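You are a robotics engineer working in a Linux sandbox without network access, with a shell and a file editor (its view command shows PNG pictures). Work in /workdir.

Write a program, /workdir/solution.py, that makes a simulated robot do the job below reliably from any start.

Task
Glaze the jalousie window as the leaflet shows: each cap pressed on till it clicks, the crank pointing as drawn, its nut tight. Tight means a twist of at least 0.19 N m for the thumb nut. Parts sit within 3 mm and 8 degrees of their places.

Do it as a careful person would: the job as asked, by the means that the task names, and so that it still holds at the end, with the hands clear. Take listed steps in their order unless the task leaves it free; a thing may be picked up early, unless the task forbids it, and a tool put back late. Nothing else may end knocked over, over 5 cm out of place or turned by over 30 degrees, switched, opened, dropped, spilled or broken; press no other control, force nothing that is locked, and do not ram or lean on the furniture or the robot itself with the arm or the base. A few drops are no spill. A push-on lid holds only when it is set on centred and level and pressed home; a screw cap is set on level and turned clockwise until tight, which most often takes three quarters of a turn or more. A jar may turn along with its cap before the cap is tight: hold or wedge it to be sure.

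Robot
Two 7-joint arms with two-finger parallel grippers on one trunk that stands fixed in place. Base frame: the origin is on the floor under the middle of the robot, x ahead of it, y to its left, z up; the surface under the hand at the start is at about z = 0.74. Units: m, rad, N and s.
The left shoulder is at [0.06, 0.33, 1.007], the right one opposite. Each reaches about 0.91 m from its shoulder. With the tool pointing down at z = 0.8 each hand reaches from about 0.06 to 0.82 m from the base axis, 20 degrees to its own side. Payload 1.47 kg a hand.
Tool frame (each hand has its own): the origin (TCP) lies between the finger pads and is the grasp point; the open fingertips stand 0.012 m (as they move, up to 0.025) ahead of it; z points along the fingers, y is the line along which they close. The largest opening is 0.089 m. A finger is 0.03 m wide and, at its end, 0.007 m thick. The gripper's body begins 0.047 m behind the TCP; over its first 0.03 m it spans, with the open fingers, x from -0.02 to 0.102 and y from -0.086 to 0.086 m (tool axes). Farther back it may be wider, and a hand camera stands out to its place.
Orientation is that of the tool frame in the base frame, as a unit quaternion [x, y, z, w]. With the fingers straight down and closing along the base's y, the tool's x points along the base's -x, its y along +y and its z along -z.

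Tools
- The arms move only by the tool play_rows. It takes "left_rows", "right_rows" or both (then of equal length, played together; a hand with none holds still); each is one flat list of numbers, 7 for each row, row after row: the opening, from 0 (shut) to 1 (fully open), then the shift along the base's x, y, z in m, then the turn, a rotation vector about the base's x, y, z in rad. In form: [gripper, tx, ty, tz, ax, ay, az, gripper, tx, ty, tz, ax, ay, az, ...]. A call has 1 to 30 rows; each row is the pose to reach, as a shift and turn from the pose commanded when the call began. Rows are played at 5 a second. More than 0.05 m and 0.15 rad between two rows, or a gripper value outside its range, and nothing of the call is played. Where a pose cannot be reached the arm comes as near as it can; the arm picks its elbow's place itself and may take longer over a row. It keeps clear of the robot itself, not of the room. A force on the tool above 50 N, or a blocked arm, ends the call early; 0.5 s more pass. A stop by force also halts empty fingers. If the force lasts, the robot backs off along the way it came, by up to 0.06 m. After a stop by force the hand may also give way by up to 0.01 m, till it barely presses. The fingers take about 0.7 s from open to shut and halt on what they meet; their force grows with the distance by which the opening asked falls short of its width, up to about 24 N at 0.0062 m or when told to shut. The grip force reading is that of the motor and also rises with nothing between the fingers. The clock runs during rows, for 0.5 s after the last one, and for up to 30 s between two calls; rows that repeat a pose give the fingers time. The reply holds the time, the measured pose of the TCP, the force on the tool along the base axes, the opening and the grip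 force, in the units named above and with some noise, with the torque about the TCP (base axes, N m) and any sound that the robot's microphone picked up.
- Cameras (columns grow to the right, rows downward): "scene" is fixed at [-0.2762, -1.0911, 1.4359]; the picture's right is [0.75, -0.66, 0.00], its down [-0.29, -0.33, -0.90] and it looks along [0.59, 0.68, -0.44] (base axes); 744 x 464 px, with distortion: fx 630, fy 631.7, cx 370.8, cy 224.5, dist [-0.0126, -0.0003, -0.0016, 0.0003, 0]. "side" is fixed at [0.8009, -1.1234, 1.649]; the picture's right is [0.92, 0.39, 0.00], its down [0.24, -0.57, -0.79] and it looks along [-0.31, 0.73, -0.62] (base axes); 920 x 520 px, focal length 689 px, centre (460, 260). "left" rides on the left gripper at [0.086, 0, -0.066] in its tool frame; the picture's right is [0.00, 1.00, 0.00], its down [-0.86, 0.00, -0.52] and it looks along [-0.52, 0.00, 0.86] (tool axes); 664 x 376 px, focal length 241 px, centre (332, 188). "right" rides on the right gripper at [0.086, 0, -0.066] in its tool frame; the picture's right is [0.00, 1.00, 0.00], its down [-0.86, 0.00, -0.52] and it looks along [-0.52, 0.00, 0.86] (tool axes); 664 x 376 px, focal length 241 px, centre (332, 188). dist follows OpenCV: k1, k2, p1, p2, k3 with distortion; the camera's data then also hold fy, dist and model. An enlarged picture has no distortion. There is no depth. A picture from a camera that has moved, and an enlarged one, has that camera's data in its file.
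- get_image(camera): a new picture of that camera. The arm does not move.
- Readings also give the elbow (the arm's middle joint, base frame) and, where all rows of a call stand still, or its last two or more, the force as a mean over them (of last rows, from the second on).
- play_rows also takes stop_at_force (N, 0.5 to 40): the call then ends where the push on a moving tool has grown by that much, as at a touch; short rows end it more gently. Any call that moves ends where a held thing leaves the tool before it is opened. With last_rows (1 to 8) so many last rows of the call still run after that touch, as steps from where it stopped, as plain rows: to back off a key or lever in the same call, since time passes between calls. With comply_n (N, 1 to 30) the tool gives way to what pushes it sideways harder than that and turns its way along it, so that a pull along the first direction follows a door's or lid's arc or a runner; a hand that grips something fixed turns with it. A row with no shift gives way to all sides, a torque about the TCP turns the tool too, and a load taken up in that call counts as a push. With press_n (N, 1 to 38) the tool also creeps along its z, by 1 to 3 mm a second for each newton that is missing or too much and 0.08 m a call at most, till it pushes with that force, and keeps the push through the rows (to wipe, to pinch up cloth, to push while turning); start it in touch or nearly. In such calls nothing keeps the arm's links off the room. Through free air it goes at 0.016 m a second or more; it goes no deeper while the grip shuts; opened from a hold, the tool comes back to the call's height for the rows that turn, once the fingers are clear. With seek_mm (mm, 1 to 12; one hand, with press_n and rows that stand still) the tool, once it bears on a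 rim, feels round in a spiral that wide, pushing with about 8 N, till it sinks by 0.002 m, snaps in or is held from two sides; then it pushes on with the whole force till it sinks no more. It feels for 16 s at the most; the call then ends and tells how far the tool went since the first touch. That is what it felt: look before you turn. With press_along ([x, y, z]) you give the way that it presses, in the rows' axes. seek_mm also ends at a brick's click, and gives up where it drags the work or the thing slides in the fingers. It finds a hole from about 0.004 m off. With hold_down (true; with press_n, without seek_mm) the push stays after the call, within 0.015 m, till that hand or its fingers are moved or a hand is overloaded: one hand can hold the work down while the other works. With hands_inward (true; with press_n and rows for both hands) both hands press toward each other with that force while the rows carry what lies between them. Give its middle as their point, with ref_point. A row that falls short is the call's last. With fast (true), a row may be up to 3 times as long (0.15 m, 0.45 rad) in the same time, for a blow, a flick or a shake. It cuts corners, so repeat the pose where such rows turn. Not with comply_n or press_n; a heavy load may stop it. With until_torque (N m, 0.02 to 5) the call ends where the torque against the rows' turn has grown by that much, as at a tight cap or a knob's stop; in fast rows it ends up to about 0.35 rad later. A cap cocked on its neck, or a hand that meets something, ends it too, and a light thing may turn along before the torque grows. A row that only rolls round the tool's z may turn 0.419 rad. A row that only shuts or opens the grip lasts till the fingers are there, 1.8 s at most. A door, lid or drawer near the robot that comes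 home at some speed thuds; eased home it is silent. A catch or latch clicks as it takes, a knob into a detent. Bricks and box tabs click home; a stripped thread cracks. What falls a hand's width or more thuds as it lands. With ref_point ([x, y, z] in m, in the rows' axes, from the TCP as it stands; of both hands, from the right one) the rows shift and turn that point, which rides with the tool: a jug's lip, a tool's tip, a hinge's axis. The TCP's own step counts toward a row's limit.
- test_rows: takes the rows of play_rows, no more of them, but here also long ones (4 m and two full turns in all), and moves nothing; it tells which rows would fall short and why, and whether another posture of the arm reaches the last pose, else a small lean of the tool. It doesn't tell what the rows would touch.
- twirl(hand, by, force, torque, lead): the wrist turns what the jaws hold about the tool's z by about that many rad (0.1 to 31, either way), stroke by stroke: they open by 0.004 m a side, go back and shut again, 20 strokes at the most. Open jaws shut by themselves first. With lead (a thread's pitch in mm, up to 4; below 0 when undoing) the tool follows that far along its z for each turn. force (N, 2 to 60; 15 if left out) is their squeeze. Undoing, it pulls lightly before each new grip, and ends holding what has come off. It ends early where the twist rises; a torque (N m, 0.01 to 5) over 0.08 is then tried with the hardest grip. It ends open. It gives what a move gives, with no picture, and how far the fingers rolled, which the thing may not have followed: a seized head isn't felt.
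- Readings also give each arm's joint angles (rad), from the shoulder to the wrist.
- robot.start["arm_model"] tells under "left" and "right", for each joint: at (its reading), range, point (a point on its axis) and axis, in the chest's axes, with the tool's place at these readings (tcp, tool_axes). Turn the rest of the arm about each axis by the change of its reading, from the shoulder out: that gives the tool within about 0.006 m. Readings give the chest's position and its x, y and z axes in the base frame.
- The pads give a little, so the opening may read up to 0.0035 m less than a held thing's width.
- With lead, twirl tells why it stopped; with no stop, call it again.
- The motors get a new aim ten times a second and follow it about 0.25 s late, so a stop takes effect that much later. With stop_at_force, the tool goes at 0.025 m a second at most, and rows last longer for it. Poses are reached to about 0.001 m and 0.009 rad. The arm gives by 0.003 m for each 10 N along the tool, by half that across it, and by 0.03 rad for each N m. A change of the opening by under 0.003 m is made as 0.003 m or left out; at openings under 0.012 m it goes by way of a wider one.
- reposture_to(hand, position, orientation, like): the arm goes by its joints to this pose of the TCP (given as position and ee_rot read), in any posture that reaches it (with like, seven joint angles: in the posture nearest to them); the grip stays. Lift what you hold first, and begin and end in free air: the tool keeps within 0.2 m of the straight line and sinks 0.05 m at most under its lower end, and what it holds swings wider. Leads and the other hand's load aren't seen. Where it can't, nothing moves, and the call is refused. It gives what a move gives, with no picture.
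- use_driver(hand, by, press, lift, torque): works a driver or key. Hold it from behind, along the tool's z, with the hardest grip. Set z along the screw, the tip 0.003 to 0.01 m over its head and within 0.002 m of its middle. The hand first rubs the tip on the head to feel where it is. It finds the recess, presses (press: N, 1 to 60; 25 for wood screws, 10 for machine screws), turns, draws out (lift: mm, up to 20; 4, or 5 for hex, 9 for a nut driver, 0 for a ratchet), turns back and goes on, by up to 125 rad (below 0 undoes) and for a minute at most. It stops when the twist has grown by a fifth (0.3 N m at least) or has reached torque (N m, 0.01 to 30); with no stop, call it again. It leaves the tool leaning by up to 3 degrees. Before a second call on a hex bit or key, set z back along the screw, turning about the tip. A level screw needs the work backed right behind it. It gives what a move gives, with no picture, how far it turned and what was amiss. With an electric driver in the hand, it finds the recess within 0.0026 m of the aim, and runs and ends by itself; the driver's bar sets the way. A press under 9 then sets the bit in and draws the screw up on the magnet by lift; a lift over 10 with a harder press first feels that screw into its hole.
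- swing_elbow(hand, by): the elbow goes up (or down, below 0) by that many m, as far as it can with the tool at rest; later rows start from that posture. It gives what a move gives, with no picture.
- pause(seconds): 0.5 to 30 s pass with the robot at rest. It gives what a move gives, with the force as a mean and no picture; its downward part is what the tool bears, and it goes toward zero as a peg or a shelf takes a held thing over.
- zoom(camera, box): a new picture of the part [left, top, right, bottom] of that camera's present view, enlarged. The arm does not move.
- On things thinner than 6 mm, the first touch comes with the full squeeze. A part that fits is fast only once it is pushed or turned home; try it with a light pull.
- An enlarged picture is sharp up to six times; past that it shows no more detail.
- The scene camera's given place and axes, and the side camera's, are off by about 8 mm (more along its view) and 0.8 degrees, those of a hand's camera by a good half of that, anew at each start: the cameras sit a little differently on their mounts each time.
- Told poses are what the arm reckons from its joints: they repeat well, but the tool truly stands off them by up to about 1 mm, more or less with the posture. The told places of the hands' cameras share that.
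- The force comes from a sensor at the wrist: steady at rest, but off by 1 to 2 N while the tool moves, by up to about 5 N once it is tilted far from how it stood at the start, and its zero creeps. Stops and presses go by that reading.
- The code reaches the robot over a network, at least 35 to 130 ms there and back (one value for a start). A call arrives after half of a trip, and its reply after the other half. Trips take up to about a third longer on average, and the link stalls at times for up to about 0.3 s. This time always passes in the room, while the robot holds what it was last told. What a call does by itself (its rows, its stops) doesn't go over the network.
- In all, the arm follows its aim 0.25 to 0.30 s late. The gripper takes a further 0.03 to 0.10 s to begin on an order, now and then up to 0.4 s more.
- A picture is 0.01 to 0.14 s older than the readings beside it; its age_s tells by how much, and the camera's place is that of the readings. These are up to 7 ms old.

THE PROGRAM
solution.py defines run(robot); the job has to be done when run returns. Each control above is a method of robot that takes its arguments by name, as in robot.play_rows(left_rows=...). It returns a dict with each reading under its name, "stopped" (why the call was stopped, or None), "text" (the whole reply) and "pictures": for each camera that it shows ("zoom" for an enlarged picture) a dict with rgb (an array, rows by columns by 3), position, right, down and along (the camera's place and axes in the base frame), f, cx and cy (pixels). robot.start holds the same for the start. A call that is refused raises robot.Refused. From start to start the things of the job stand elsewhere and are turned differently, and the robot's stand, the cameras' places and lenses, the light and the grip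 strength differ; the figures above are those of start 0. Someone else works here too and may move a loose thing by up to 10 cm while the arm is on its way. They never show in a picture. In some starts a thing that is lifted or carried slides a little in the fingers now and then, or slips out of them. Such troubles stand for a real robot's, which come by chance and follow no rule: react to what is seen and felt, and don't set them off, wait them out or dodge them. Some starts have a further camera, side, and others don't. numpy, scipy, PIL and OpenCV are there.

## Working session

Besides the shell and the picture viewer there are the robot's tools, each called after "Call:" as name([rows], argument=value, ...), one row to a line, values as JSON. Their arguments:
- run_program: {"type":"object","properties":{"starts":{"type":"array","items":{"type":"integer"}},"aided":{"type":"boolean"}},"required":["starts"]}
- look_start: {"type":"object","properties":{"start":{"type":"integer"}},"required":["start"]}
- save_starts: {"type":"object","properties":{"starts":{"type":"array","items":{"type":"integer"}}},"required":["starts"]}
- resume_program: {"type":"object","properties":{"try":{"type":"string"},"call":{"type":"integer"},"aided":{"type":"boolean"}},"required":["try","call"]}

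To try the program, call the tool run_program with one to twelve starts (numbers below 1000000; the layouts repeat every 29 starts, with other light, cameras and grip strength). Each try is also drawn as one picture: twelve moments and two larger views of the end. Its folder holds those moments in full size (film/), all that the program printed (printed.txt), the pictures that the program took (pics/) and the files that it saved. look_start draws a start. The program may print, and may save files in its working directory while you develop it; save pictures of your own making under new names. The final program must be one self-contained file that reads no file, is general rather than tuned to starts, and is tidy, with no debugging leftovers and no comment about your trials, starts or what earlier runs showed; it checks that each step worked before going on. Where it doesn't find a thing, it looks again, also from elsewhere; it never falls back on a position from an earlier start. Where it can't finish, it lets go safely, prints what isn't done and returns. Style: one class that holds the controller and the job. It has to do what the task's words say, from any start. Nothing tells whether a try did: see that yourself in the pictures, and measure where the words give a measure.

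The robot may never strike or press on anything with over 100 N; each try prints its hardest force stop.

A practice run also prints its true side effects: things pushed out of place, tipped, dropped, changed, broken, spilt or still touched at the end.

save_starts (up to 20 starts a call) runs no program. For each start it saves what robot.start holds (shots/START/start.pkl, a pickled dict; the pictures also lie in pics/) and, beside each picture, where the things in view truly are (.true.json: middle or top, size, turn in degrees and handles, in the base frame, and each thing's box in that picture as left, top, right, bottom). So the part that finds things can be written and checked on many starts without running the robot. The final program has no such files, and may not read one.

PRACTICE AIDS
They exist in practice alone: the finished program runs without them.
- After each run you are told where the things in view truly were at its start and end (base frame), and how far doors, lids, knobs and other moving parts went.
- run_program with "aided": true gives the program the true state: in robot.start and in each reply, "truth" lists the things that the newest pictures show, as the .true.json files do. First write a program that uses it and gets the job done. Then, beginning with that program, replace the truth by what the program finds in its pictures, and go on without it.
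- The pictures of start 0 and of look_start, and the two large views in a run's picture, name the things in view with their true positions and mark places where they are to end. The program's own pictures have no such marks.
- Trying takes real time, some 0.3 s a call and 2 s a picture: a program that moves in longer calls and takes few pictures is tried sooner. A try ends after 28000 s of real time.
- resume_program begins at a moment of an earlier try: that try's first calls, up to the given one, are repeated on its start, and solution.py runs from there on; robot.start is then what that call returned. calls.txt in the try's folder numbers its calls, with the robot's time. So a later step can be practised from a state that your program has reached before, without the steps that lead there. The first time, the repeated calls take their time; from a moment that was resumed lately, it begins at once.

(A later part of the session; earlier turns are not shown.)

```bash
cd /workdir; cat src/f_job.py
```

```text
    # ------------------------------------------------------------ planning

    def seat_room(self, hand, held, width, seats, relief):
        """Of these places for a held part, the one that leaves the hand most room, and that room."""
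        tools = [seat @ inverse(held) for seat in seats]
        rooms = [hand_room(relief, tool, width + 0.008) if self.reaches(hand, tool) else 0 for tool in tools]
        return seats[int(np.argmax(rooms))], max(rooms)

    def shuns(self, tool):
        """Whether the hand has had trouble at about this pose."""
        return any(distance(tool, other) < 0.008 and abs(tool - other).max() < 0.25 for other in self.shunned)

    def plan_grasp(self, hand, part, relief, suits=lambda g: True, limit=np.inf):
        """The best grasp, cheaper than limit, that the hand reaches, has room for, and that suits what follows."""
        best = None
        if np.linalg.norm(part.place[:3, 3] - self.shoulder[hand]) > 0.97:
            return None
        for g in grasps(part.kind, part.lie):
            if g.cost >= limit:
                break
            tool = part.place @ g.tool
            if not (self.reaches(hand, tool) and suits(g)) or self.shuns(tool):
                continue
            for gap, penalty in ((0.007, 0), (0.004, 1), (0.0025, 3)):
                cost = g.cost + penalty + 0.1 * abs(self.wrist_roll(hand, tool)) + (np.inf, 9, 3, 0.7, 0)[
                    hand_room(relief, tool, g.across + 2 * gap)]
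                if cost < limit:
                    best, limit = Record(hand=hand, part=part, grasp=g, opening=g.across + 2 * gap, cost=cost), cost
        return best

    def suiting(self, hand, kind, seats, relief):
        """A test of whether a grasp lets the hand put the part on one of the seats."""
        known = {}

        def suits(g):
            if kind == "nut" and (g.pitch or g.slide):
                return False
            if g.pitch > 45 * DEG or abs(g.slide) > 0.005 or g.floor > 0.005 or abs(g.skew) > 15 * DEG:
                return False
            key = g.held.round(4).tobytes()
            if key not in known:
                known[key] = self.seat_room(hand, g.held, g.width, seats, relief)[1] >= 2
            return known[key]
        return suits

    def plan_direct(self, parts, seats):
        """The best way to take one of the parts so that it can go straight to one of the seats, or None."""
        best = None
        for part in parts:
            relief = self.relief(part)
            for hand in ("right", "left"):
                best = self.plan_grasp(hand, part, relief, self.suiting(hand, part.kind, seats, relief),
                                       6 if best is None else best.cost - 0.3) or best
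        return best

    def plan_any(self, parts):
        plans = [self.plan_grasp(hand, part, self.relief(part)) for part in parts for hand in SIDE]
        return min(filter(None, plans), key=lambda p: p.cost + 4 * (p.hand == "left"), default=None)

    def drags(self, part, relief):
        """The ways in which the shut fingertips can slide a part over the table, toward the open first."""
        points = apply(part.place, SHAPES[part.kind].points)
        open_table = cv2.distanceTransform((relief[0] <= 1000 * self.table).astype(np.uint8), cv2.DIST_L2, 5)

        def clearance(way):
            return min(0.03, open_table[tuple(relief_cells(points + way).T)].min() / 1000)

        def fits(hand, g, way, least):
            tools = [shift(*k * way) @ part.place @ g.tool for k in np.linspace(1, 0, 1 + int(np.linalg.norm(way) / 0.012))]
            tips_it = part.place[:3, :3] @ g.off @ unit(way) > 0.001
            return not tips_it and self.reaches(hand, tools[0]) and all(hand_room(relief, tool, 0) >= least for tool in tools)

        holds = list(islice(((hand, g) for g, hand in product(fingertip_holds(part.kind, part.lie), ("right", "left"))
                             if not self.shuns(part.place @ g.tool) and fits(hand, g, 0 * UP, 1)), 100))
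        ways = [length * turn(z=k * 22.5 * DEG)[0] for length, k in product((0.015, 0.03, 0.055), range(16))]
        for way in sorted(ways, key=lambda way: 0.1 * way[1] + 0.03 * np.linalg.norm(way) - clearance(way)):
            if all(clearance(k * way) > min(clearance(0 * UP), 0.004) for k in (0.25, 0.5, 0.75, 1)):
                yield from islice((Record(hand=hand, part=part, grasp=g, opening=0.0, way=way)
                                   for least, (hand, g) in product((3, 2, 1), holds) if fits(hand, g, way, least)), 1)

    def plan_drag(self, part, limit):
        """The way to slide a part after which it is gripped best, at a cost under limit; or None."""
        relief, best = self.relief(part), None
        for drag in islice(self.drags(part, relief), 20):
            if best is None and limit == np.inf:
                best = drag
            there = Record(kind=part.kind, place=shift(*drag.way) @ part.place, lie=part.lie)
            for hand in ("right", "left"):
                plan = self.plan_grasp(hand, there, relief, limit=limit - 1)
                if plan is not None:
                    best, limit = drag, plan.cost
        return best

    def free_places(self, hand, relief):
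        """Places on the open table where the hand can set its part down, the roomiest and nearest first."""
        part = self.load[hand]
        half = 0.029 * (part.kind == "crank")
        spots = [(x, y) for x, y in product(np.arange(half - 0.135, 0.2, 0.02), np.arange(-0.54, 0.55, 0.02)) if abs(y) > 0.25]
        for margin in (0.036, 0.022):
            patch = grid([half + margin, margin, 0], 9) + 0.002 * UP
            for x, y in sorted(spots, key=lambda s: np.hypot(s[0] + 0.04, s[1] + 0.2)):
                for yaw in np.array([0, 180, 30, -150, -30, 150, 60, -120, 90, -90, -60, 120]) * DEG:
                    middle = self.frame @ flat(x, y, 0, yaw)
                    place = middle @ shift(-half)
                    if room(relief, apply(middle, patch)) and self.seat_room(hand, part.held, part.width, [place], relief)[1] >= 3:
                        yield place

    def free_place(self, hand, seats=None):
        """A free place for the hand's part, if possible one where it can be righted or taken for the seats; or None."""
        relief, kind, g = self.relief(), self.load[hand].kind, self.load[hand].grasp
        if seats is not None:
            wishes = {h: {"limit": 3 - RIGHTING_GAIN} if g.lie else {"limit": 3.5, "suits": self.suiting(h, kind, seats, relief)}
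                      for h in SIDE}
            for place in islice(self.free_places(hand, relief), 300):
                there = Record(kind=kind, place=place @ g.rest, lie=g.lie)
                if any(self.plan_grasp(h, there, relief, **wishes[h]) for h in SIDE):
                    return place
        return next(self.free_places(hand, relief), None)

    # ------------------------------------------------------------ taking and setting down

    def forget(self, part):
        for parts in (self.loose, self.racked, self.fitted):
            parts[:] = [p for p in parts if p is not part]

    def come_down(self, plan):
        """Checks that the part still lies there and brings the fingers down to it; returns the part's place."""
        hand, part, g = plan.hand, plan.part, plan.grasp
        self.make_way(OTHER[hand])
        self.grip[hand] = plan.opening / WIDEST
        screens, relief, tool = self.solids(part), self.relief(part), part.place @ g.tool
        points = apply(part.place, SHAPES[part.kind].points)
        points = points[points[:, 2] > self.table + 0.01]
        hovers = [p for p in (raised(tool, h) for h in (0.035, 0.06, 0.09, 0.12, 0.16)) if hand_room(relief, p, plan.opening) >= 3]
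        clear = [p for p in hovers if blocked(points, (p @ CAMERA_MOUNT)[:3, 3],
                                              screens + moved(p, finger_solids(plan.opening, 0.003))).mean() < 0.2]
        self.travel(hand, clear[0] if clear else self.overhead(hand, points.mean(0), 0.28))
        view = self.look_at(hand, part.kind, part.place)
        found = fit_lying(view, part.kind, part.place, screens)
        if found.merit < 0.19 or share_in_sight(view, part.kind, found) < 0.3 or distance(found.place, part.place) > 0.005:
            raise Trouble(f"a {part.kind} is no longer where it lay")
        tool = found.place @ g.tool
        if not clear:
            self.travel(hand, raised(tool, 0.16))
        self.settle(hand, raised(tool, 0.035 if hand_room(relief, tool, plan.opening) >= 3 else self.tool(hand)[2, 3] - tool[2, 3]))
        if self.feel(hand, tool, 5) and self.tool(hand)[2, 3] > tool[2, 3] + 0.003:
            self.shunned.append(tool)
            raise Trouble(f"the fingers touched something on the way down to a {part.kind}")
        return found.place

    def take(self, plan, ready=False):
        """Grips a part that lies on the table and lifts it off; ready tells that the grasp suits the part's seat."""
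        hand, part, g = plan.hand, plan.part, plan.grasp
        tool = self.come_down(plan) @ g.tool
        held = inverse(self.tool(hand)) @ tool @ g.held
        self.set_grip(hand, 0)
        width = self.opening(hand)
        if not g.width - 0.005 < width < g.across + 0.004:
            self.set_grip(hand, plan.opening)
            self.shunned.append(tool)
            raise Trouble(f"the fingers did not shut on the {part.kind}")
        held[1, 3] = g.held[1, 3]
        square = width < g.width + 0.0013
        self.forget(part)
        self.load[hand] = Record(kind=part.kind, held=held, width=g.width if square else width, origin=self.tool(hand),
                                 grasp=g, ready=ready and square, troubles=0)
        self.move(hand, raised(self.tool(hand), 0.03))

    def drag(self, plan):
        """Slides a part over the table, with the shut fingertips pressed on its top."""
        hand, place = plan.hand, self.come_down(plan)
        start = self.tool(hand)
        self.play(hand, [shift(*part * plan.way) @ start for part in np.clip(np.arange(-6, 16) / 14, 0, 1)],
                  press_n=4, press_along=[0, 0, -1])
        self.forget(plan.part)
        self.last_seen.append(place[:3, 3] + plan.way)
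        self.scan(hand, self.last_seen[-1], 0.33)

    def take_any(self, wanted):
        """Takes a wanted part in whatever way is best, sliding it into the open first if need be."""
        for drags_left in (3, 2, 1, 0):
            parts = list(filter(wanted, self.loose))
            plan = self.plan_any(parts)
            cost = np.inf if plan is None else plan.cost
            drag = drags_left and cost > 5 and next(filter(None, (self.plan_drag(part, cost) for part in parts)), None)
            if not drag:
                break
            self.drag(drag)
        if plan is None:
            raise Trouble("no part that is needed is in sight and in reach")
        self.take(plan)

    def check_load(self, hand, view):
        """Measures how the small part sits between the fingers."""
        part, tool = self.load[hand], self.tool(hand)
        place = tool @ part.held
        view.screens = moved(tool, finger_solids(part.width, -0.0008))
        pads = flat(*apply(tool, (0, 0, tip_of(part.width) - 0.006)), lean_and_spin(tool[:3, :3])[1])
        shape = SHAPES[part.kind]
        shape = Record(**{**vars(shape), "crease": shape.crease & (part.kind != "cap")})
        sigmas = {"cap": [0.002, 0.0005, 0.002, 0.004, 0.04, 0.004], "crank": [0.002, 0.0005, 0.002, 0.015, 0.04, 0.06],
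                  "nut": [0.002, 0.00005, 0.001, 0.005, 0.03, 0]}[part.kind]
        found = fit([view], shape, place, sigmas, (0.005, 0.002, 0.001, 0.0006),
                    tries=grid([0.004, 0, 0.004, 0, 0.15, 0.09 * (part.kind == "crank")], 7), pivot=pads)
        if found.merit < (0.08 if part.kind == "nut" else 0.15):
            raise Trouble(f"the {part.kind} does not sit in the fingers as it should")
        part.held = inverse(tool) @ found.place

    def height(self, hand, seat):
        """How far the held part is over its seat."""
        return (self.tool(hand) @ self.load[hand].held)[2, 3] - seat[2, 3]

    def lower(self, hand, seat, height, force, step=0.001):
        """Lowers the held part toward this height over its seat, till it bears; returns the height that it got to."""
        self.feel(hand, raised(seat, height) @ inverse(self.load[hand].held), force, step)
        return self.height(hand, seat)

    def let_go(self, hand, rise=0.035):
        """Opens the fingers a little and takes the hand up off what it held."""
        self.load.pop(hand, None)
        self.set_grip(hand, max(0.02, self.opening(hand) + 0.011))
        self.move(hand, raised(self.tool(hand), rise))

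    def put_back(self, hand):
        """Takes the held part back to where it came from."""
        origin, rise = self.load[hand].origin, 0.04 + 0.07 * self.carries_slat(hand)
        self.travel(hand, raised(origin, rise))
        self.feel(hand, origin, 4)
        self.last_seen.append(origin[:3, 3])
        self.let_go(hand, rise)

    def set_down(self, hand, seats=None):
        """Puts the small part in the hand on the open table, and looks from aside how it has come to lie."""
        part = self.load[hand]
        for _ in range(3):
            place = self.free_place(hand, seats)
            if place is None:
                break
            self.travel(hand, raised(place, 0.04) @ inverse(part.held))
            if self.lower(hand, place, -0.008, 2.5, 0.002) < 0.012:
                aside = unit(self.tool(hand)[:3, 0] * (1, 1, 0))
                self.last_seen.append(place[:3, 3])
                self.let_go(hand)
                self.scan(hand, place[:3, 3] - np.copysign(0.1, aside[0]) * aside, 0.33)
                return
            self.obstacles.append(rod(*(self.tool(hand) @ part.held)[:2, 3], (self.table, self.table + 0.035), 0.04))
        self.put_back(hand)
        raise Trouble(f"there is no free place for the {part.kind}")

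    def shut_in(self, part):
        """Whether the part lies in or behind the frame, where the slats would keep the hand from it."""
        x, y, _ = apply(inverse(self.frame), part.place[:3, 3])
        return x > -FRAME_HALF[0] and abs(y) < FRAME_HALF[1]

    def clear_frame(self):
        """Moves the small parts that the slats would shut in to the open table."""
        while self.load or any(map(self.shut_in, self.loose)):
            if not self.load:
                self.take_any(self.shut_in)
            self.set_down(*self.load)

    def fitted_at(self, kind, place):
        return next((part for part in self.fitted if part.kind == kind and distance(part.place, place) < 0.01), None)

    # ------------------------------------------------------------ slats

    def take_slat(self, colour, seat):
        """Lifts a slat of this colour out of the holder with the left hand, gripped so that it can go on to seat."""
        slat = next(s for s in self.racked if s.colour == colour)
< truncated lines 271-345 >
... @ shift(0, SLOTS[slot], SLAT_SEAT)
        axes = turn(x=40 * DEG) @ upright(0, CAMERA_SLANT)
        if not self.carries_slat("left"):
            self.clear_frame()
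        if self.tool("left")[1, 3] < seat[1, 3] - 0.01:
            self.make_way("left")
        self.grip["right"] = 1.0
        self.travel("right", self.frame @ pose((0, SLOTS[slot] - 0.33, 0.33) - axes @ CAMERA_MOUNT[:3, 3], axes))
        if not self.fitted_at("slat", seat):
            if not self.load:
                self.take_slat(SLAT_COLOURS[slot], seat)
            offset = self.load["left"].offset
            try:
                self.feel_in(slot)
            except Slip as slip:
                print(f"{slip}; it may have dropped into its slot")
            self.fitted.append(Record(kind="slat", place=seat, offset=offset))
            self.let_go("left", 0.09)
        seen = self.slat_from_side(seat, [0])
        if seen is None or distance(self.frame @ seen, seat) > 0.005:
            self.forget(self.fitted_at("slat", seat))
            raise Trouble("the slat does not stand in its slot")

    # ------------------------------------------------------------ caps, crank and nut

    def fetch(self, kind, seats):
        """Takes a part so that it can go on one of the seats; returns the hand.

        A part that cannot be taken that way where and how it lies is first set down anew.
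        """
        for _ in range(8):
            if not self.load:
                plan = self.plan_direct([part for part in self.loose if part.kind == kind and not part.lie], seats)
                if plan is None:
                    self.take_any(lambda part: part.kind == kind)
                else:
                    self.take(plan, ready=True)
            hand, = self.load
            if self.load[hand].ready:
                return hand
            self.set_down(hand, seats)
        raise Trouble(f"the {kind} cannot be gripped the right way")

    def aim(self, hand, seats, shape, mount, top):
        """Holds the part beside the shape that stands at mount, top high, and measures both; returns its seat."""
        part, relief = self.load[hand], self.relief()
        seat = self.seat_room(hand, part.held, part.width, seats, relief)[0]
        over = raised(seat, self.table + top + 0.012 - seat[2, 3]) @ inverse(part.held)
        points = apply(mount, shape.points)
        tip = np.array([*seat[:2, 3], self.table + top])

        def hidden(tool):
            screens = moved(tool @ part.held, SHAPES[part.kind].solids) + moved(tool, finger_solids(part.width))
            return (blocked(points[points[:, 2] > tip[2] - 0.02], (tool @ CAMERA_MOUNT)[:3, 3], screens).mean().round(1)
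                    + (hand_room(relief, tool, part.width) < 3))

        self.travel(hand, min((shift(*x * unit(over[:2, 0]) + y * over[:2, 1]) @ over
                               for x, y in ((-0.026, 0), (-0.015, 0.024), (-0.015, -0.024), (0, 0))), key=hidden))
        frame = self.sight_frame([self.look(hand)], pose(tip))
        corners = apply(self.tool(hand) @ part.held, SHAPES[part.kind].points)
        view = self.look(hand, np.vstack([*(corners + offset for offset in grid([0.006] * 3, 2)), tip + grid([0.018, 0.018, 0], 2)]))
        self.check_load(hand, view)
        correction = frame @ inverse(self.frame)
        screens = [s for p in self.fitted for s in moved(correction @ p.place, SHAPES[p.kind].solids)]
        screens += moved(self.tool(hand) @ part.held, SHAPES[part.kind].solids)
        found = fit([view], shape, correction @ mount, [0.001, 0.001, 0.0003, 0.002, 0.002, 0.002], (0.003, 0.001, 0.0006),
                    screens, grid([0.0015, 0.0015, 0, 0, 0, 0], 5), pose(tip))
        return (found.place @ inverse(mount) if found.merit > 0.15 else correction) @ seat

    def put_on(self, hand, seat, rim, force, near):
        """Puts the held part on over a rim that high above its seat, and lets go; returns it as a fitted part.

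        Where it bears, it is pressed with force and felt round till it clicks or, unless it is a cap, is near its seat.
        """
        part, clicks = self.load[hand], self.clicks
        try:
            self.settle(hand, raised(seat, rim + 0.004) @ inverse(part.held))
            height = self.lower(hand, seat, -0.004, 3)
            for _ in range(3):
                if self.clicks > clicks or height < near and part.kind != "cap":
                    break
                self.play(hand, [self.tool(hand)] * 8, press_n=force, seek_mm=3, press_along=[0, 0, -1])
                height = self.height(hand, seat)
            if self.clicks == clicks and height > near:
                raise Trouble(f"the {part.kind} does not go on")
            seat = flat(*(self.tool(hand) @ part.held)[:2, 3], seat[2, 3], yaw_of(seat))
        except Slip as slip:
            print(f"{slip}; it may have dropped into place")
        self.fitted.append(Record(kind=part.kind, place=seat, hand=hand, tool=seat @ inverse(part.held), clicks_before=clicks))
        self.let_go(hand)
        return self.fitted[-1]

    def confirm(self, part):
        """Looks whether a part is on the window where it was left; returns its place."""
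        hand, over = part.hand, raised(part.tool, 0.04)
        self.grip[hand] = 0.036 / WIDEST
        if distance(self.tool(hand), over) > 0.012:
            self.make_way(OTHER[hand])
            self.travel(hand, over)
        elif self.opening(hand) < 0.028:
            self.move(hand, over)
        view = self.look_at(hand, part.kind, part.place)
        screens = [s for p in self.fitted if p is not part and p.kind != "slat" for s in moved(p.place, SHAPES[p.kind].solids)]
        swing = 0.12 * (part.kind == "crank")
        found = fit([view], SHAPES[part.kind], part.place, [0.002, 0.002, 0.004, 0.05, 0.08, 0.08 * (part.kind != "nut")],
                    (0.005, 0.002, 0.001), screens, grid([0.002, 0.002, 0.006, 0, swing, swing], 5))
        if found.merit < 0.17:
            self.forget(part)
            raise Trouble(f"the {part.kind} is not where it was put")
        return found.place

    def press_home(self, cap):
        """Presses a cap down with the tips of the shut fingers, till it clicks or bears a hard push at its seat."""
        hand, relief = cap.hand, self.relief(cap)
        top = apply(cap.place, (0, 0, CAP_HEIGHT))
        for pitch, heading in product(np.arange(0, 41, 10) * DEG, np.array([0, 45, -45, 90, -90]) * DEG):
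            axes = upright(heading, pitch)
            tool = pose(top - axes @ (-0.013 * (pitch > 0), 0, tip_of(0)), axes)
            if self.reaches(hand, tool) and hand_room(relief, raised(tool, 0.002), 0) >= 2:
                self.grip[hand] = 0.0
                self.travel(hand, raised(tool, 0.015))
                self.feel(hand, raised(tool, -0.02), 24, 0.0012)
                depth = tool[2, 3] - self.tool(hand)[2, 3]
                self.move(hand, raised(tool, 0.03))
                if depth > 0.005:
                    self.forget(cap)
                if self.clicks > cap.clicks_before or -0.001 < depth < 0.005:
                    return
                break
        raise Trouble("the cap has not clicked")

    def fit_cap(self, side, slot):
        """Sets a cap on its clip and presses it till it clicks."""
        mount = self.frame @ shift(0, SLOTS[slot])
        place = mount @ shift(side * CLIP_X, 0, CAP_SEAT)
        cap = self.fitted_at("cap", place)
        if cap is None:
            seats = [place, place @ flat(0, 0, 0, np.pi)]
            hand = self.fetch("cap", seats)
            cap = self.put_on(hand, self.aim(hand, seats, CLIPS[side], mount, CLIP_TOP), CLIP_TOP - CAP_SEAT, 16, 0.004)
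        self.confirm(cap)
        if self.clicks == cap.clicks_before:
            self.press_home(cap)
            self.confirm(cap)

    def turn_crank(self, crank, seen, yaw):
        """Grips the crank on the spindle, where it was seen, and turns it to this yaw within its play."""
        hand, held = crank.hand, inverse(crank.tool) @ crank.place
        start, crank.place = (flat(*crank.place[:3, 3], angle) for angle in (yaw_of(seen), yaw))
        crank.tool = crank.place @ inverse(held)
        self.settle(hand, raised(start, 0.03) @ inverse(held))
        if not self.feel(hand, start @ inverse(held), 5):
            self.set_grip(hand, 0)
            self.feel(hand, crank.tool, 8, until_torque=0.2)
        self.let_go(hand)

    def fit_crank(self):
        """Sets the crank on the spindle's hexagon, pointing as drawn."""
        place = self.frame @ flat(*SPINDLE, CRANK_SEAT, CRANK_YAW)
        crank = self.fitted_at("crank", place)
        if crank is None:
            hand = self.fetch("crank", [place])
            crank = self.put_on(hand, self.aim(hand, [place], STEM, self.frame, SPINDLE_TOP), SPINDLE_TOP - CRANK_SEAT, 10, 0.003)
        for allowed in (2.5 * DEG, 4 * DEG, 5 * DEG):
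            seen = self.confirm(crank)
            if abs(wrap(yaw_of(seen) - yaw_of(place))) < allowed:
                return
            self.turn_crank(crank, seen, yaw_of(place))
        raise Trouble("the crank does not point as drawn")

    def roll(self, hand, angle, step=0.41, **options):
        """Turns the upright tool clockwise on the spot; returns why it stopped."""
        here, count = self.tool(hand), int(abs(angle) / step) + 1
        return self.play(hand, [pose(here[:3, 3], turn(z=-angle * part) @ here[:3, :3])
                                for part in np.arange(1, count + 1) / count], **options)

    def new_hold(self, hand, point, joint):
        """Opens the fingers round the nut, rolls back till the wrist is at this angle, and shuts them again."""
        self.set_grip(hand, 0.034)
        self.roll(hand, joint + SIDE[hand] * self.reading[hand + "_joint angles"][6])
        self.settle(hand, flat(*point, lean_and_spin(self.tool(hand)[:3, :3])[1]) @ pose(axes=FINGERS_DOWN))
        self.set_grip(hand, 0)
        if abs(self.opening(hand) - 0.024) > 0.004:
            raise Trouble("the fingers did not shut on the nut")

    def twist_nut(self, hand, point, torque):
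        """Takes a new hold and turns slowly; returns whether the twist has risen to torque."""
        self.new_hold(hand, point, 0)
        return "torque" in (self.roll(hand, 1.2, 0.045, until_torque=torque) or "")

    def run_nut_down(self, hand, point):
        """Turns the nut down, stroke by stroke, till it bears hard on the crank."""
        for _ in range(20):
            self.new_hold(hand, point, -2.2)
            if self.roll(hand, 4.4, until_torque=0.08) and self.twist_nut(hand, point, NUT_AIM):
                return
        raise Trouble("the nut turns without coming tight")

    def fit_nut(self):
        """Sets the nut on the spindle and turns it down till it is tight."""
        seats = [self.frame @ flat(*SPINDLE, NUT_SEAT, k * 30 * DEG) for k in range(12)]
        nut = self.fitted_at("nut", seats[0])
        if nut is None:
            hand = self.fetch("nut", seats)
            nut = self.put_on(hand, self.aim(hand, seats, STEM, self.frame, SPINDLE_TOP), SPINDLE_TOP - NUT_SEAT, 6, 0.008)
        self.confirm(nut)
        hand, point = nut.hand, nut.place[:3, 3] + 0.029 * UP
        if self.feel(hand, pose(point, self.tool(hand)[:3, :3]), 5):
            raise Trouble("the fingers touched something on the way down to the nut")
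        self.run_nut_down(hand, point)
        for _ in range(2):
            tight = self.twist_nut(hand, point, NUT_AIM)
        tight = tight or self.twist_nut(hand, point, NUT_TIGHT + 0.02)
        nut.tool = self.tool(hand)
        self.let_go(hand)
        if self.confirm(nut)[2, 3] > nut.place[2, 3] + 0.005 or not tight:
            raise Trouble("the nut is not tight")

    # ------------------------------------------------------------ the job

    def raise_hands(self):
        """Lifts both hands off the work, and takes an empty one out of the other's way."""
        for hand in SIDE:
            if hand not in self.load and not self.grip[hand]:
                self.set_grip(hand, self.opening(hand) + 0.012)
            height = self.travel_level(hand) - self.tool(hand)[2, 3]
            if height > 0.005:
                self.feel(hand, raised(self.tool(hand), height), 20, 0.01)
        for hand in sorted(set(SIDE) - set(self.load), key=lambda h: -SIDE[h] * self.tool(h)[1, 3]):
            if SIDE[hand] * (self.tool(hand)[1, 3] - self.tool(OTHER[hand])[1, 3]) < 0.3:
                self.make_way(hand)

    def recover(self):
        """After trouble: gives up a hold that has failed too often, and forgets where the loose things lie."""
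        self.troubles += 1
        self.raise_hands()
        for hand, part in list(self.load.items()):
            part.troubles += 1
            if part.kind == "slat" and part.troubles > 2:
                self.put_back(hand)
            elif part.kind != "slat" and part.troubles > 1:
                self.set_down(hand)
        if not self.load:
            self.last_seen = [part.place[:3, 3] for part in self.loose] + self.last_seen
            self.loose, self.racked, self.obstacles = [], [], []

    def take_stock(self):
        """Looks for whatever is not known."""
        if self.frame is None:
            self.find_window()
        if not self.load:
            if self.count("slat") < len(SLOTS):
                self.find_slats()
            self.survey()

    def clear_hands(self):
        """Puts back what is still held and takes both hands away from the window."""
        self.raise_hands()
        for hand in list(self.load):
            self.put_back(hand)
        for hand in SIDE:
            self.make_way(hand)

    def attempt(self, task, step):
        """Does a step, anew after trouble; returns whether it is done."""
        for tried in range(8):
            try:
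                if tried:
                    self.recover()
                self.take_stock()
                step()
                return True
            except (Trouble, self.robot.Refused) as trouble:
                print(f"{task}: {trouble}")
        return False

    def glaze(self):
        steps = [("clearing the frame", self.clear_frame)]
        steps += [(f"slat {slot + 1}", partial(self.fit_slat, slot)) for slot in range(len(SLOTS))]
        steps += [(f"{'far' if side > 0 else 'near'} cap {slot + 1}", partial(self.fit_cap, side, slot))
                  for side in CAP_SIDES for slot in range(len(SLOTS))]
        steps += [("the crank", self.fit_crank), ("the thumb nut", self.fit_nut)]
        while steps and self.attempt(*steps[0]):
            steps.pop(0)
        for _ in range(3):
            try:
                self.clear_hands()
                break
            except (Trouble, self.robot.Refused) as trouble:
                print(f"clearing the hands: {trouble}")
        print("Not done: " + ", ".join(task for task, _ in steps) if steps else "The window is glazed.")
```

```bash
cd /workdir; cat src/a_geom.py src/b_parts.py
```

```text
"""Glazes a jalousie window: slats, clip caps, crank and thumb nut, in the leaflet's order.

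Everything is found by fitting solid models of the parts to the edges in the hand cameras' pictures.
The window frame also serves as the target on which both cameras are calibrated.
"""
from contextlib import suppress
from functools import lru_cache, partial
from itertools import islice, product
from types import SimpleNamespace as Record

import cv2
import numpy as np
from scipy.spatial.transform import Rotation

DEG = np.pi / 180
UP = np.array([0.0, 0.0, 1.0])


# ---------------------------------------------------------------- poses (4 x 4 matrices)

def turn(x=0.0, y=0.0, z=0.0):
    return cv2.Rodrigues(np.array([x, y, z], float))[0]


def pose(position=(0, 0, 0), axes=np.eye(3)):
    result = np.eye(4)
    result[:3, :3], result[:3, 3] = axes, position
    return result


def shift(x=0.0, y=0.0, z=0.0):
    return pose((x, y, z))


def flat(x, y, z, yaw):
    return pose((x, y, z), turn(z=yaw))


def twist(six):
    return pose(six[:3], turn(*six[3:]))


def inverse(frame):
    return pose(-frame[:3, :3].T @ frame[:3, 3], frame[:3, :3].T)


def apply(frame, points):
    return np.asarray(points) @ frame[:3, :3].T + frame[:3, 3]


def yaw_of(frame):
    return np.arctan2(frame[1, 0], frame[0, 0])


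def lean_of(frame):
    return np.arccos(min(1.0, abs(frame[2, 2])))


def wrap(angle, period=2 * np.pi):
    return (angle + period / 2) % period - period / 2


def unit(vectors):
    return vectors / np.maximum(np.linalg.norm(vectors, axis=-1, keepdims=True), 1e-12)


def rotation_between(start, goal):
    return Rotation.from_matrix(goal[:3, :3] @ start[:3, :3].T).as_rotvec()


def distance(one, other):
    return np.linalg.norm(one[:3, 3] - other[:3, 3])


def raised(frame, by):
    return shift(z=by) @ frame


# ---------------------------------------------------------------- solid models

def loft(bottom, top):
    """The convex solid between two rings of corners."""
    bottom, top = np.array(bottom, float), np.array(top, float)
    middle = np.vstack([bottom, top]).mean(0)
    normals = np.vstack([np.cross(np.roll(bottom, -1, 0) - bottom, top - bottom),
                         np.cross(bottom[1] - bottom[0], bottom[2] - bottom[1]),
                         np.cross(top[1] - top[0], top[2] - top[1])])
    anchors = np.vstack([bottom, bottom[0], top[0]])
    normals = unit(normals) * np.sign(((anchors - middle) * normals).sum(1))[:, None]
    return Record(bottom=bottom, top=top, normals=normals, offsets=(normals * anchors).sum(1))


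def rectangle(xs, ys, z):
    return [(xs[0], ys[0], z), (xs[1], ys[0], z), (xs[1], ys[1], z), (xs[0], ys[1], z)]


def circle(x, y, z, radius, corners=16, phase=0.0):
    angles = phase + 2 * np.pi * np.arange(corners) / corners
    return np.c_[x + radius * np.cos(angles), y + radius * np.sin(angles), np.full(corners, z)]


def block(xs, ys, zs):
    return loft(rectangle(xs, ys, zs[0]), rectangle(xs, ys, zs[1]))


def rod(x, y, zs, radius, corners=16, phase=0.0):
    return loft(circle(x, y, zs[0], radius, corners, phase), circle(x, y, zs[1], radius, corners, phase))


def moved(frame, solids):
    return [loft(apply(frame, s.bottom), apply(frame, s.top)) for s in solids]


def corners_of(solids):
    return np.vstack([ring for s in solids for ring in (s.bottom, s.top)])


def depth_outside(solid, points):
    """How far each point lies outside the solid's faces (below zero inside it)."""
    return (points @ solid.normals.T - solid.offsets).max(-1)


def model(solids, spacing, lines=(), most=24):
    """Samples along the edges of solids, and along further lines (ring, normal) drawn on them."""
    edges = []
    for index, s in enumerate(solids):
        n = len(s.bottom)
        for i in range(n):
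            j = (i + 1) % n
            edges += [(s.bottom[i], s.bottom[j], s.normals[i], s.normals[n], index),
                      (s.top[i], s.top[j], s.normals[i], s.normals[n + 1], index),
                      (s.bottom[j], s.top[j], s.normals[i], s.normals[j], index)]
    for ring, normal in lines:
        edges += [(a, b, normal, normal, -1) for a, b in zip(ring, np.roll(ring, -1, 0))]
    rows = []
    for a, b, left, right, index in edges:
        length = np.linalg.norm(b - a)
        count = min(most, int(length / spacing + 0.7))
        rows += [[*(a + (b - a) * (k + 0.5) / count), *(b - a) / length, *left, *right, index] for k in range(count)]
    rows = np.array(rows)
    for index, s in enumerate(solids):
        rows = rows[(depth_outside(s, rows[:, :3]) > 1e-4) | np.isin(rows[:, 12], (index, -1))]
    left, right = rows[:, 6:9], rows[:, 9:12]
    return Record(solids=solids, points=rows[:, :3], tangents=rows[:, 3:6], left=left, right=right,
                  crease=((left * right).sum(1) < 0.6) | (rows[:, 12] < 0))


def blocked(points, eye, solids):
    """Which of the points have a solid between them and the eye."""
    hit = np.zeros(len(points), bool)
    for s in solids:
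        at_point = points @ s.normals.T - s.offsets + 1.5e-4
        rate = s.normals @ eye - s.offsets + 1.5e-4 - at_point
        crossing = -at_point / np.where(abs(rate) < 1e-12, 1e-12, rate)
        hit |= np.where(rate < 0, crossing, 0).max(1, initial=0) < np.where(rate >= 0, crossing, 1).min(1, initial=1)
    return hit


# ---------------------------------------------------------------- the hand

FINGERS_DOWN = np.diag([-1.0, 1.0, -1.0])
CAMERA_MOUNT = pose((0.0864, 0.0, -0.0662), Rotation.from_matrix(
    [[0, -0.8562, -0.5167], [1, 0, 0], [0, -0.5167, 0.8562]]).as_matrix())
CAMERA_SLANT = 31.1 * DEG
WIDEST = 0.0889
SIDE = {"left": 1, "right": -1}
OTHER = {"left": "right", "right": "left"}
UPPER_ARM, FOREARM, FOREARM_KINK, ARM_STRETCH = 0.2976, 0.3507, 12.6 * DEG, 0.640
PLAIN_POSTURE = [0.0, -0.4, 0.0, 2.25, 0.0, 0.95, 0.0]


def tip_of(opening):
    """How far the fingertips stand ahead of the TCP."""
    return 0.0115 + np.sqrt(0.055 ** 2 - (opening / 2 - 0.009) ** 2) - 0.042


def finger_solids(opening, grow=0.0):
    """Boxes round the fingers and their links, in the tool frame."""
    tip, face, solids = tip_of(opening), opening / 2, []
    swing = np.arcsin((face - 0.009) / 0.055)
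    for s in (-1, 1):
        for half, inner, outer, back, front in ((0.016, 0.0, 0.007, 0.041, 0.0), (0.008, 0.007, 0.014, 0.041, 0.008),
                                                (0.018, 0.003, 0.019, 0.054, 0.038)):
            solids.append(block((-half - grow, half + grow), (s * (face + inner - grow), s * (face + outer + grow)),
                                (tip - back - grow, tip - front + grow)))
        solids.append(loft(rectangle((-0.018 - grow, 0.018 + grow), (s * 0.012, s * 0.06), -0.076),
                           rectangle((-0.018 - grow, 0.018 + grow), (s * (face + 0.003 - grow), s * (face + 0.02 + grow)),
                                     tip - 0.046)))
        knuckle = [(0.035, -0.1), (0.035 + 0.058 * np.sin(swing + 0.47), -0.09 + 0.058 * np.cos(swing + 0.47)),
                   (0.035 + 0.063 * np.sin(swing + 0.08), -0.09 + 0.063 * np.cos(swing + 0.08)), (face + 0.014, tip - 0.04)]
        solids.append(loft(*[[(x, s * (y + grow), z + grow) for y, z in knuckle] for x in (-0.009 - grow, 0.009 + grow)]))
    return solids


HAND_BODY = [loft(rectangle((-0.023, 0.023), (-0.053, 0.053), -0.046), rectangle((-0.039, 0.039), (-0.053, 0.053), -0.145)),
             block((-0.058, -0.025), (-0.025, 0.025), (-0.125, -0.079)), block((0.068, 0.112), (-0.016, 0.016), (-0.105, -0.056)),
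             block((0.03, 0.09), (-0.008, 0.008), (-0.13, -0.085)), block((-0.04, 0.04), (-0.054, 0.054), (-0.18, -0.145)),
             loft(rectangle((-0.04, 0.04), (-0.04, 0.04), -0.18), rectangle((-0.1, 0.1), (-0.1, 0.1), -0.23)),
             block((-0.1, 0.1), (-0.1, 0.1), (-0.29, -0.23))]


def finger_model(opening):
    """The pads, plates and ribs of both fingers, on which the camera's mount is calibrated."""
    tip, solids = tip_of(opening), []
    for s, (half, back, front, radius, inner, outer) in product((-1, 1), (
            (0.0147, 0.0387, 0.0008, 0.0029, 0.00014, 0.00205), (0.01616, 0.03976, 0.0002, 0.003, 0.00205, 0.00704),
            (0.00803, 0.05, 0.0073, 0.0072, 0.00704, 0.01406))):
        corners = rectangle((radius - half, half - radius), (tip - back + radius, tip - front - radius), 0)
        ring = np.vstack([circle(x, z, 0, radius, 8, np.pi + k * np.pi / 2)[:3] for k, (x, z, _) in enumerate(corners)])
        solids.append(loft(*[ring[:, (0, 2, 1)] + (0, s * (opening / 2 + y), 0) for y in (inner, outer)]))
    return model(solids, 0.0015)


def link_solids(opening):
    """What hides the fingers' roots from the camera."""
    tip, wide = tip_of(opening), (-0.0185, 0.0185)
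    return [block((-0.03, 0.03), (-0.1, 0.1), (-0.1, tip - 0.05)),
            *(loft(rectangle(wide, (s * 0.012, s * 0.028), -0.076),
                   rectangle(wide, (s * (opening / 2 + 0.003), s * (opening / 2 + 0.019)), tip - 0.048)) for s in (-1, 1))]


def upright(heading, pitch=0.0):
    """Tool axes with the camera's side toward heading and the fingers pitched toward that side."""
    return turn(z=heading - np.pi) @ turn(y=pitch) @ FINGERS_DOWN


def lean_and_spin(axes):
    """Splits tool axes into a lean from the vertical (rotation vector) and a spin about the vertical."""
    swing = np.array([axes[1, 2], -axes[0, 2], 0.0])
    lean = unit(swing) * np.arctan2(np.linalg.norm(swing), -axes[2, 2])
    return lean, yaw_of(turn(*-lean) @ axes @ FINGERS_DOWN)


# ---------------------------------------------------------------- the parts

TABLE, TRAVEL_HEIGHT = 0.74, 0.185
WANTED = {"cap": 8, "crank": 1, "nut": 1}
VIEWPOINTS = ((0, -0.05), (0.04, -0.4), (0.17, -0.14), (-0.12, -0.2), (0, 0.12), (0, 0.03), (0.06, -0.15),
              (0.19, -0.3), (0, 0.3), (-0.13, 0.09), (0.15, 0.12))
FRAME_HALF = (0.132, 0.220)
SLOTS = 0.1653 - 0.0891 * np.arange(4)
CLIP_X, CLIP_TOP = 0.106, 0.1216
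SPINDLE = np.array([-0.1051, -0.1801])
COLLAR_TOP, HEXAGON_TOP, SPINDLE_TOP = 0.0551, 0.063, 0.0808


def clip_solids(side, y):
    """One U channel with its chamfered mouth."""
    lip, back, walls = CLIP_TOP - 0.004, (side * 0.111, side * 0.1141), (side * 0.098, side * 0.111)
    across = (y - 0.0065, y + 0.0065)
    solids = [block(back, across, (0.006, lip)),
              loft(rectangle(back, across, lip), rectangle((side * 0.1126, side * 0.1138), across, CLIP_TOP))]
    for s in (-1, 1):
        wall, rim = (y + s * 0.0035, y + s * 0.0065), (y + s * 0.005, y + s * 0.0063)
        solids += [block(walls, wall, (0.006, lip)), loft(rectangle(walls, wall, lip), rectangle(walls, rim, CLIP_TOP))]
    return solids


def bar_solids():
    solids = [block((-0.116, 0.116), (-0.220, -0.2003), (0, 0.0443)), block((-0.116, 0.116), (0.2055, 0.220), (0, 0.0443))]
    for s in (-1, 1):
        solids += [block((s * 0.116, s * 0.132), (-0.220, 0.220), (0, 0.0443)),
                   block((s * 0.1138, s * 0.1166), (-0.167, 0.180), (0.049, 0.058))]
    return solids


def spindle_solids():
    x, y = SPINDLE
    return [rod(x, y, (0.048, COLLAR_TOP), 0.012, 24), rod(x, y, (COLLAR_TOP, HEXAGON_TOP), 0.0052, 6),
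            rod(x, y, (HEXAGON_TOP, SPINDLE_TOP - 0.0015), 0.003),
            loft(circle(x, y, SPINDLE_TOP - 0.0015, 0.003), circle(x, y, SPINDLE_TOP, 0.002))]


def crank_model():
    arm = np.vstack([circle(0, 0, 0, 0.012, 24, 86 * DEG)[:13], circle(0.062, 0, 0, 0.008, 16, -86 * DEG)[:9]])
    knob = [rod(0.062, 0, (0.012, 0.0178), 0.0055), rod(0.062, 0, (0.018, 0.0325), 0.0074)]
    return model([loft(arm, arm + 0.012 * UP), *knob], 0.0018, [(circle(0, 0, 0.012, 0.0056, 6, np.pi / 6), UP)])


FRAME = model(bar_solids() + spindle_solids() + [s for side in (-1, 1) for y in SLOTS for s in clip_solids(side, y)],
              0.008, most=40)
FRAME_BULK = [*bar_solids(), *spindle_solids()[:3],
              block(SPINDLE[0] + np.array([-0.017, 0.017]), SPINDLE[1] + np.array([-0.017, 0.017]), (0, 0.048)),
              *(block((s * 0.098, s * 0.1141), (y - 0.0065, y + 0.0065), (0, CLIP_TOP)) for s in (-1, 1) for y in SLOTS),
              *(block((s * 0.132, s * 0.153), (y - 0.013, y + 0.013), (0, 0.006)) for s in (-1, 1) for y in (-0.087, 0.14))]
LEAFLET = [block((0.01 * k, 0.195), (-0.225, 0.225), (0, 0.019 * (k + 1))) for k in range(14)]
HOLDER = block((-0.095, 0.095), (-0.085, 0.085), (0, 0.04))
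HOLDER_SLOTS = np.array([-0.06, -0.02, 0.02, 0.06])
SLAT_REST, SLAT_HEIGHT, CAP_HEIGHT = 0.008, 0.1, 0.0168

# Each part has its origin in the middle of its underside (the crank's under its hole) and x along its length.
SHAPES = {"slat": model([block((-0.11, 0.11), (-0.003, 0.003), (0, SLAT_HEIGHT))], 0.001, most=30),
          "cap": model([loft(rectangle((-0.0115, 0.0115), (-0.01, 0.01), 0),
                             rectangle((-0.0111, 0.0111), (-0.00965, 0.00965), CAP_HEIGHT))], 0.0015),
          "crank": crank_model(),
          "nut": model([rod(0, 0, (0.005, 0.0132), 0.0124, 24), rod(0, 0, (0, 0.005), 0.0073, 24)], 0.0018,
                       [(circle(0, 0, 0.0138, 0.0034, 24), UP), (circle(0, 0, 0, 0.0036, 24), -UP)])}
UNDERSIDES = {"cap": model([], 0.0015, [(np.array(rectangle((-0.0087, 0.0087), (-0.0072, 0.0072), 0)), -UP)]),
              "nut": model([], 0.0015, [(circle(0, 0, 0, 0.007, 24), -UP)])}
CLIPS = {side: model(clip_solids(side, 0), 0.001, most=16) for side in (-1, 1)}
STEM = model(spindle_solids(), 0.001)


def lie(kind, yaws, roll=0, slope=0, spin=0):
    """One way for a part to rest on the table (angles in degrees), and the yaws at which to look for it."""
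    axes = turn(y=slope * DEG) @ turn(x=roll * DEG) @ turn(z=spin * DEG)
    lowest = (corners_of(SHAPES[kind].solids) @ axes.T)[:, 2].min()
    return Record(place=pose((*-0.007 * axes[:2, 2], -lowest), axes), yaws=np.array(yaws) * DEG)


# The first lie of each part is upright; the others are those of a part that has fallen.
LIES = {"cap": [lie("cap", range(0, 180, 30)), lie("cap", range(0, 360, 30), 90), lie("cap", range(0, 360, 30), 90, spin=90),
                lie("cap", range(0, 180, 30), 180)],
        "crank": [lie("crank", [0]), lie("crank", [-18, -9, 0], -90, 3.7), lie("crank", [0, 9, 18], 90, 3.7),
                  lie("crank", [-9, 0], -150, -13.7), lie("crank", [0, 9], 150, -13.7), lie("crank", [-5, 5], 180, -16.5)],
        "nut": [lie("nut", [0]), lie("nut", range(0, 360, 20), 90), lie("nut", [0], 180)]}

# The leaflet: the slats' colours from the left, the far caps before the near ones, and where the crank points.
SLAT_COLOURS = ("green", "green", "frosted", "frosted")
CAP_SIDES = (1, -1)
CRANK_YAW = -30 * DEG
SLAT_SEAT, CAP_SEAT, CRANK_SEAT, NUT_SEAT = 0.014, 0.114, 0.0565, 0.0688
THREAD_PITCH, NUT_TIGHT, NUT_AIM = 0.001, 0.19, 0.26
```

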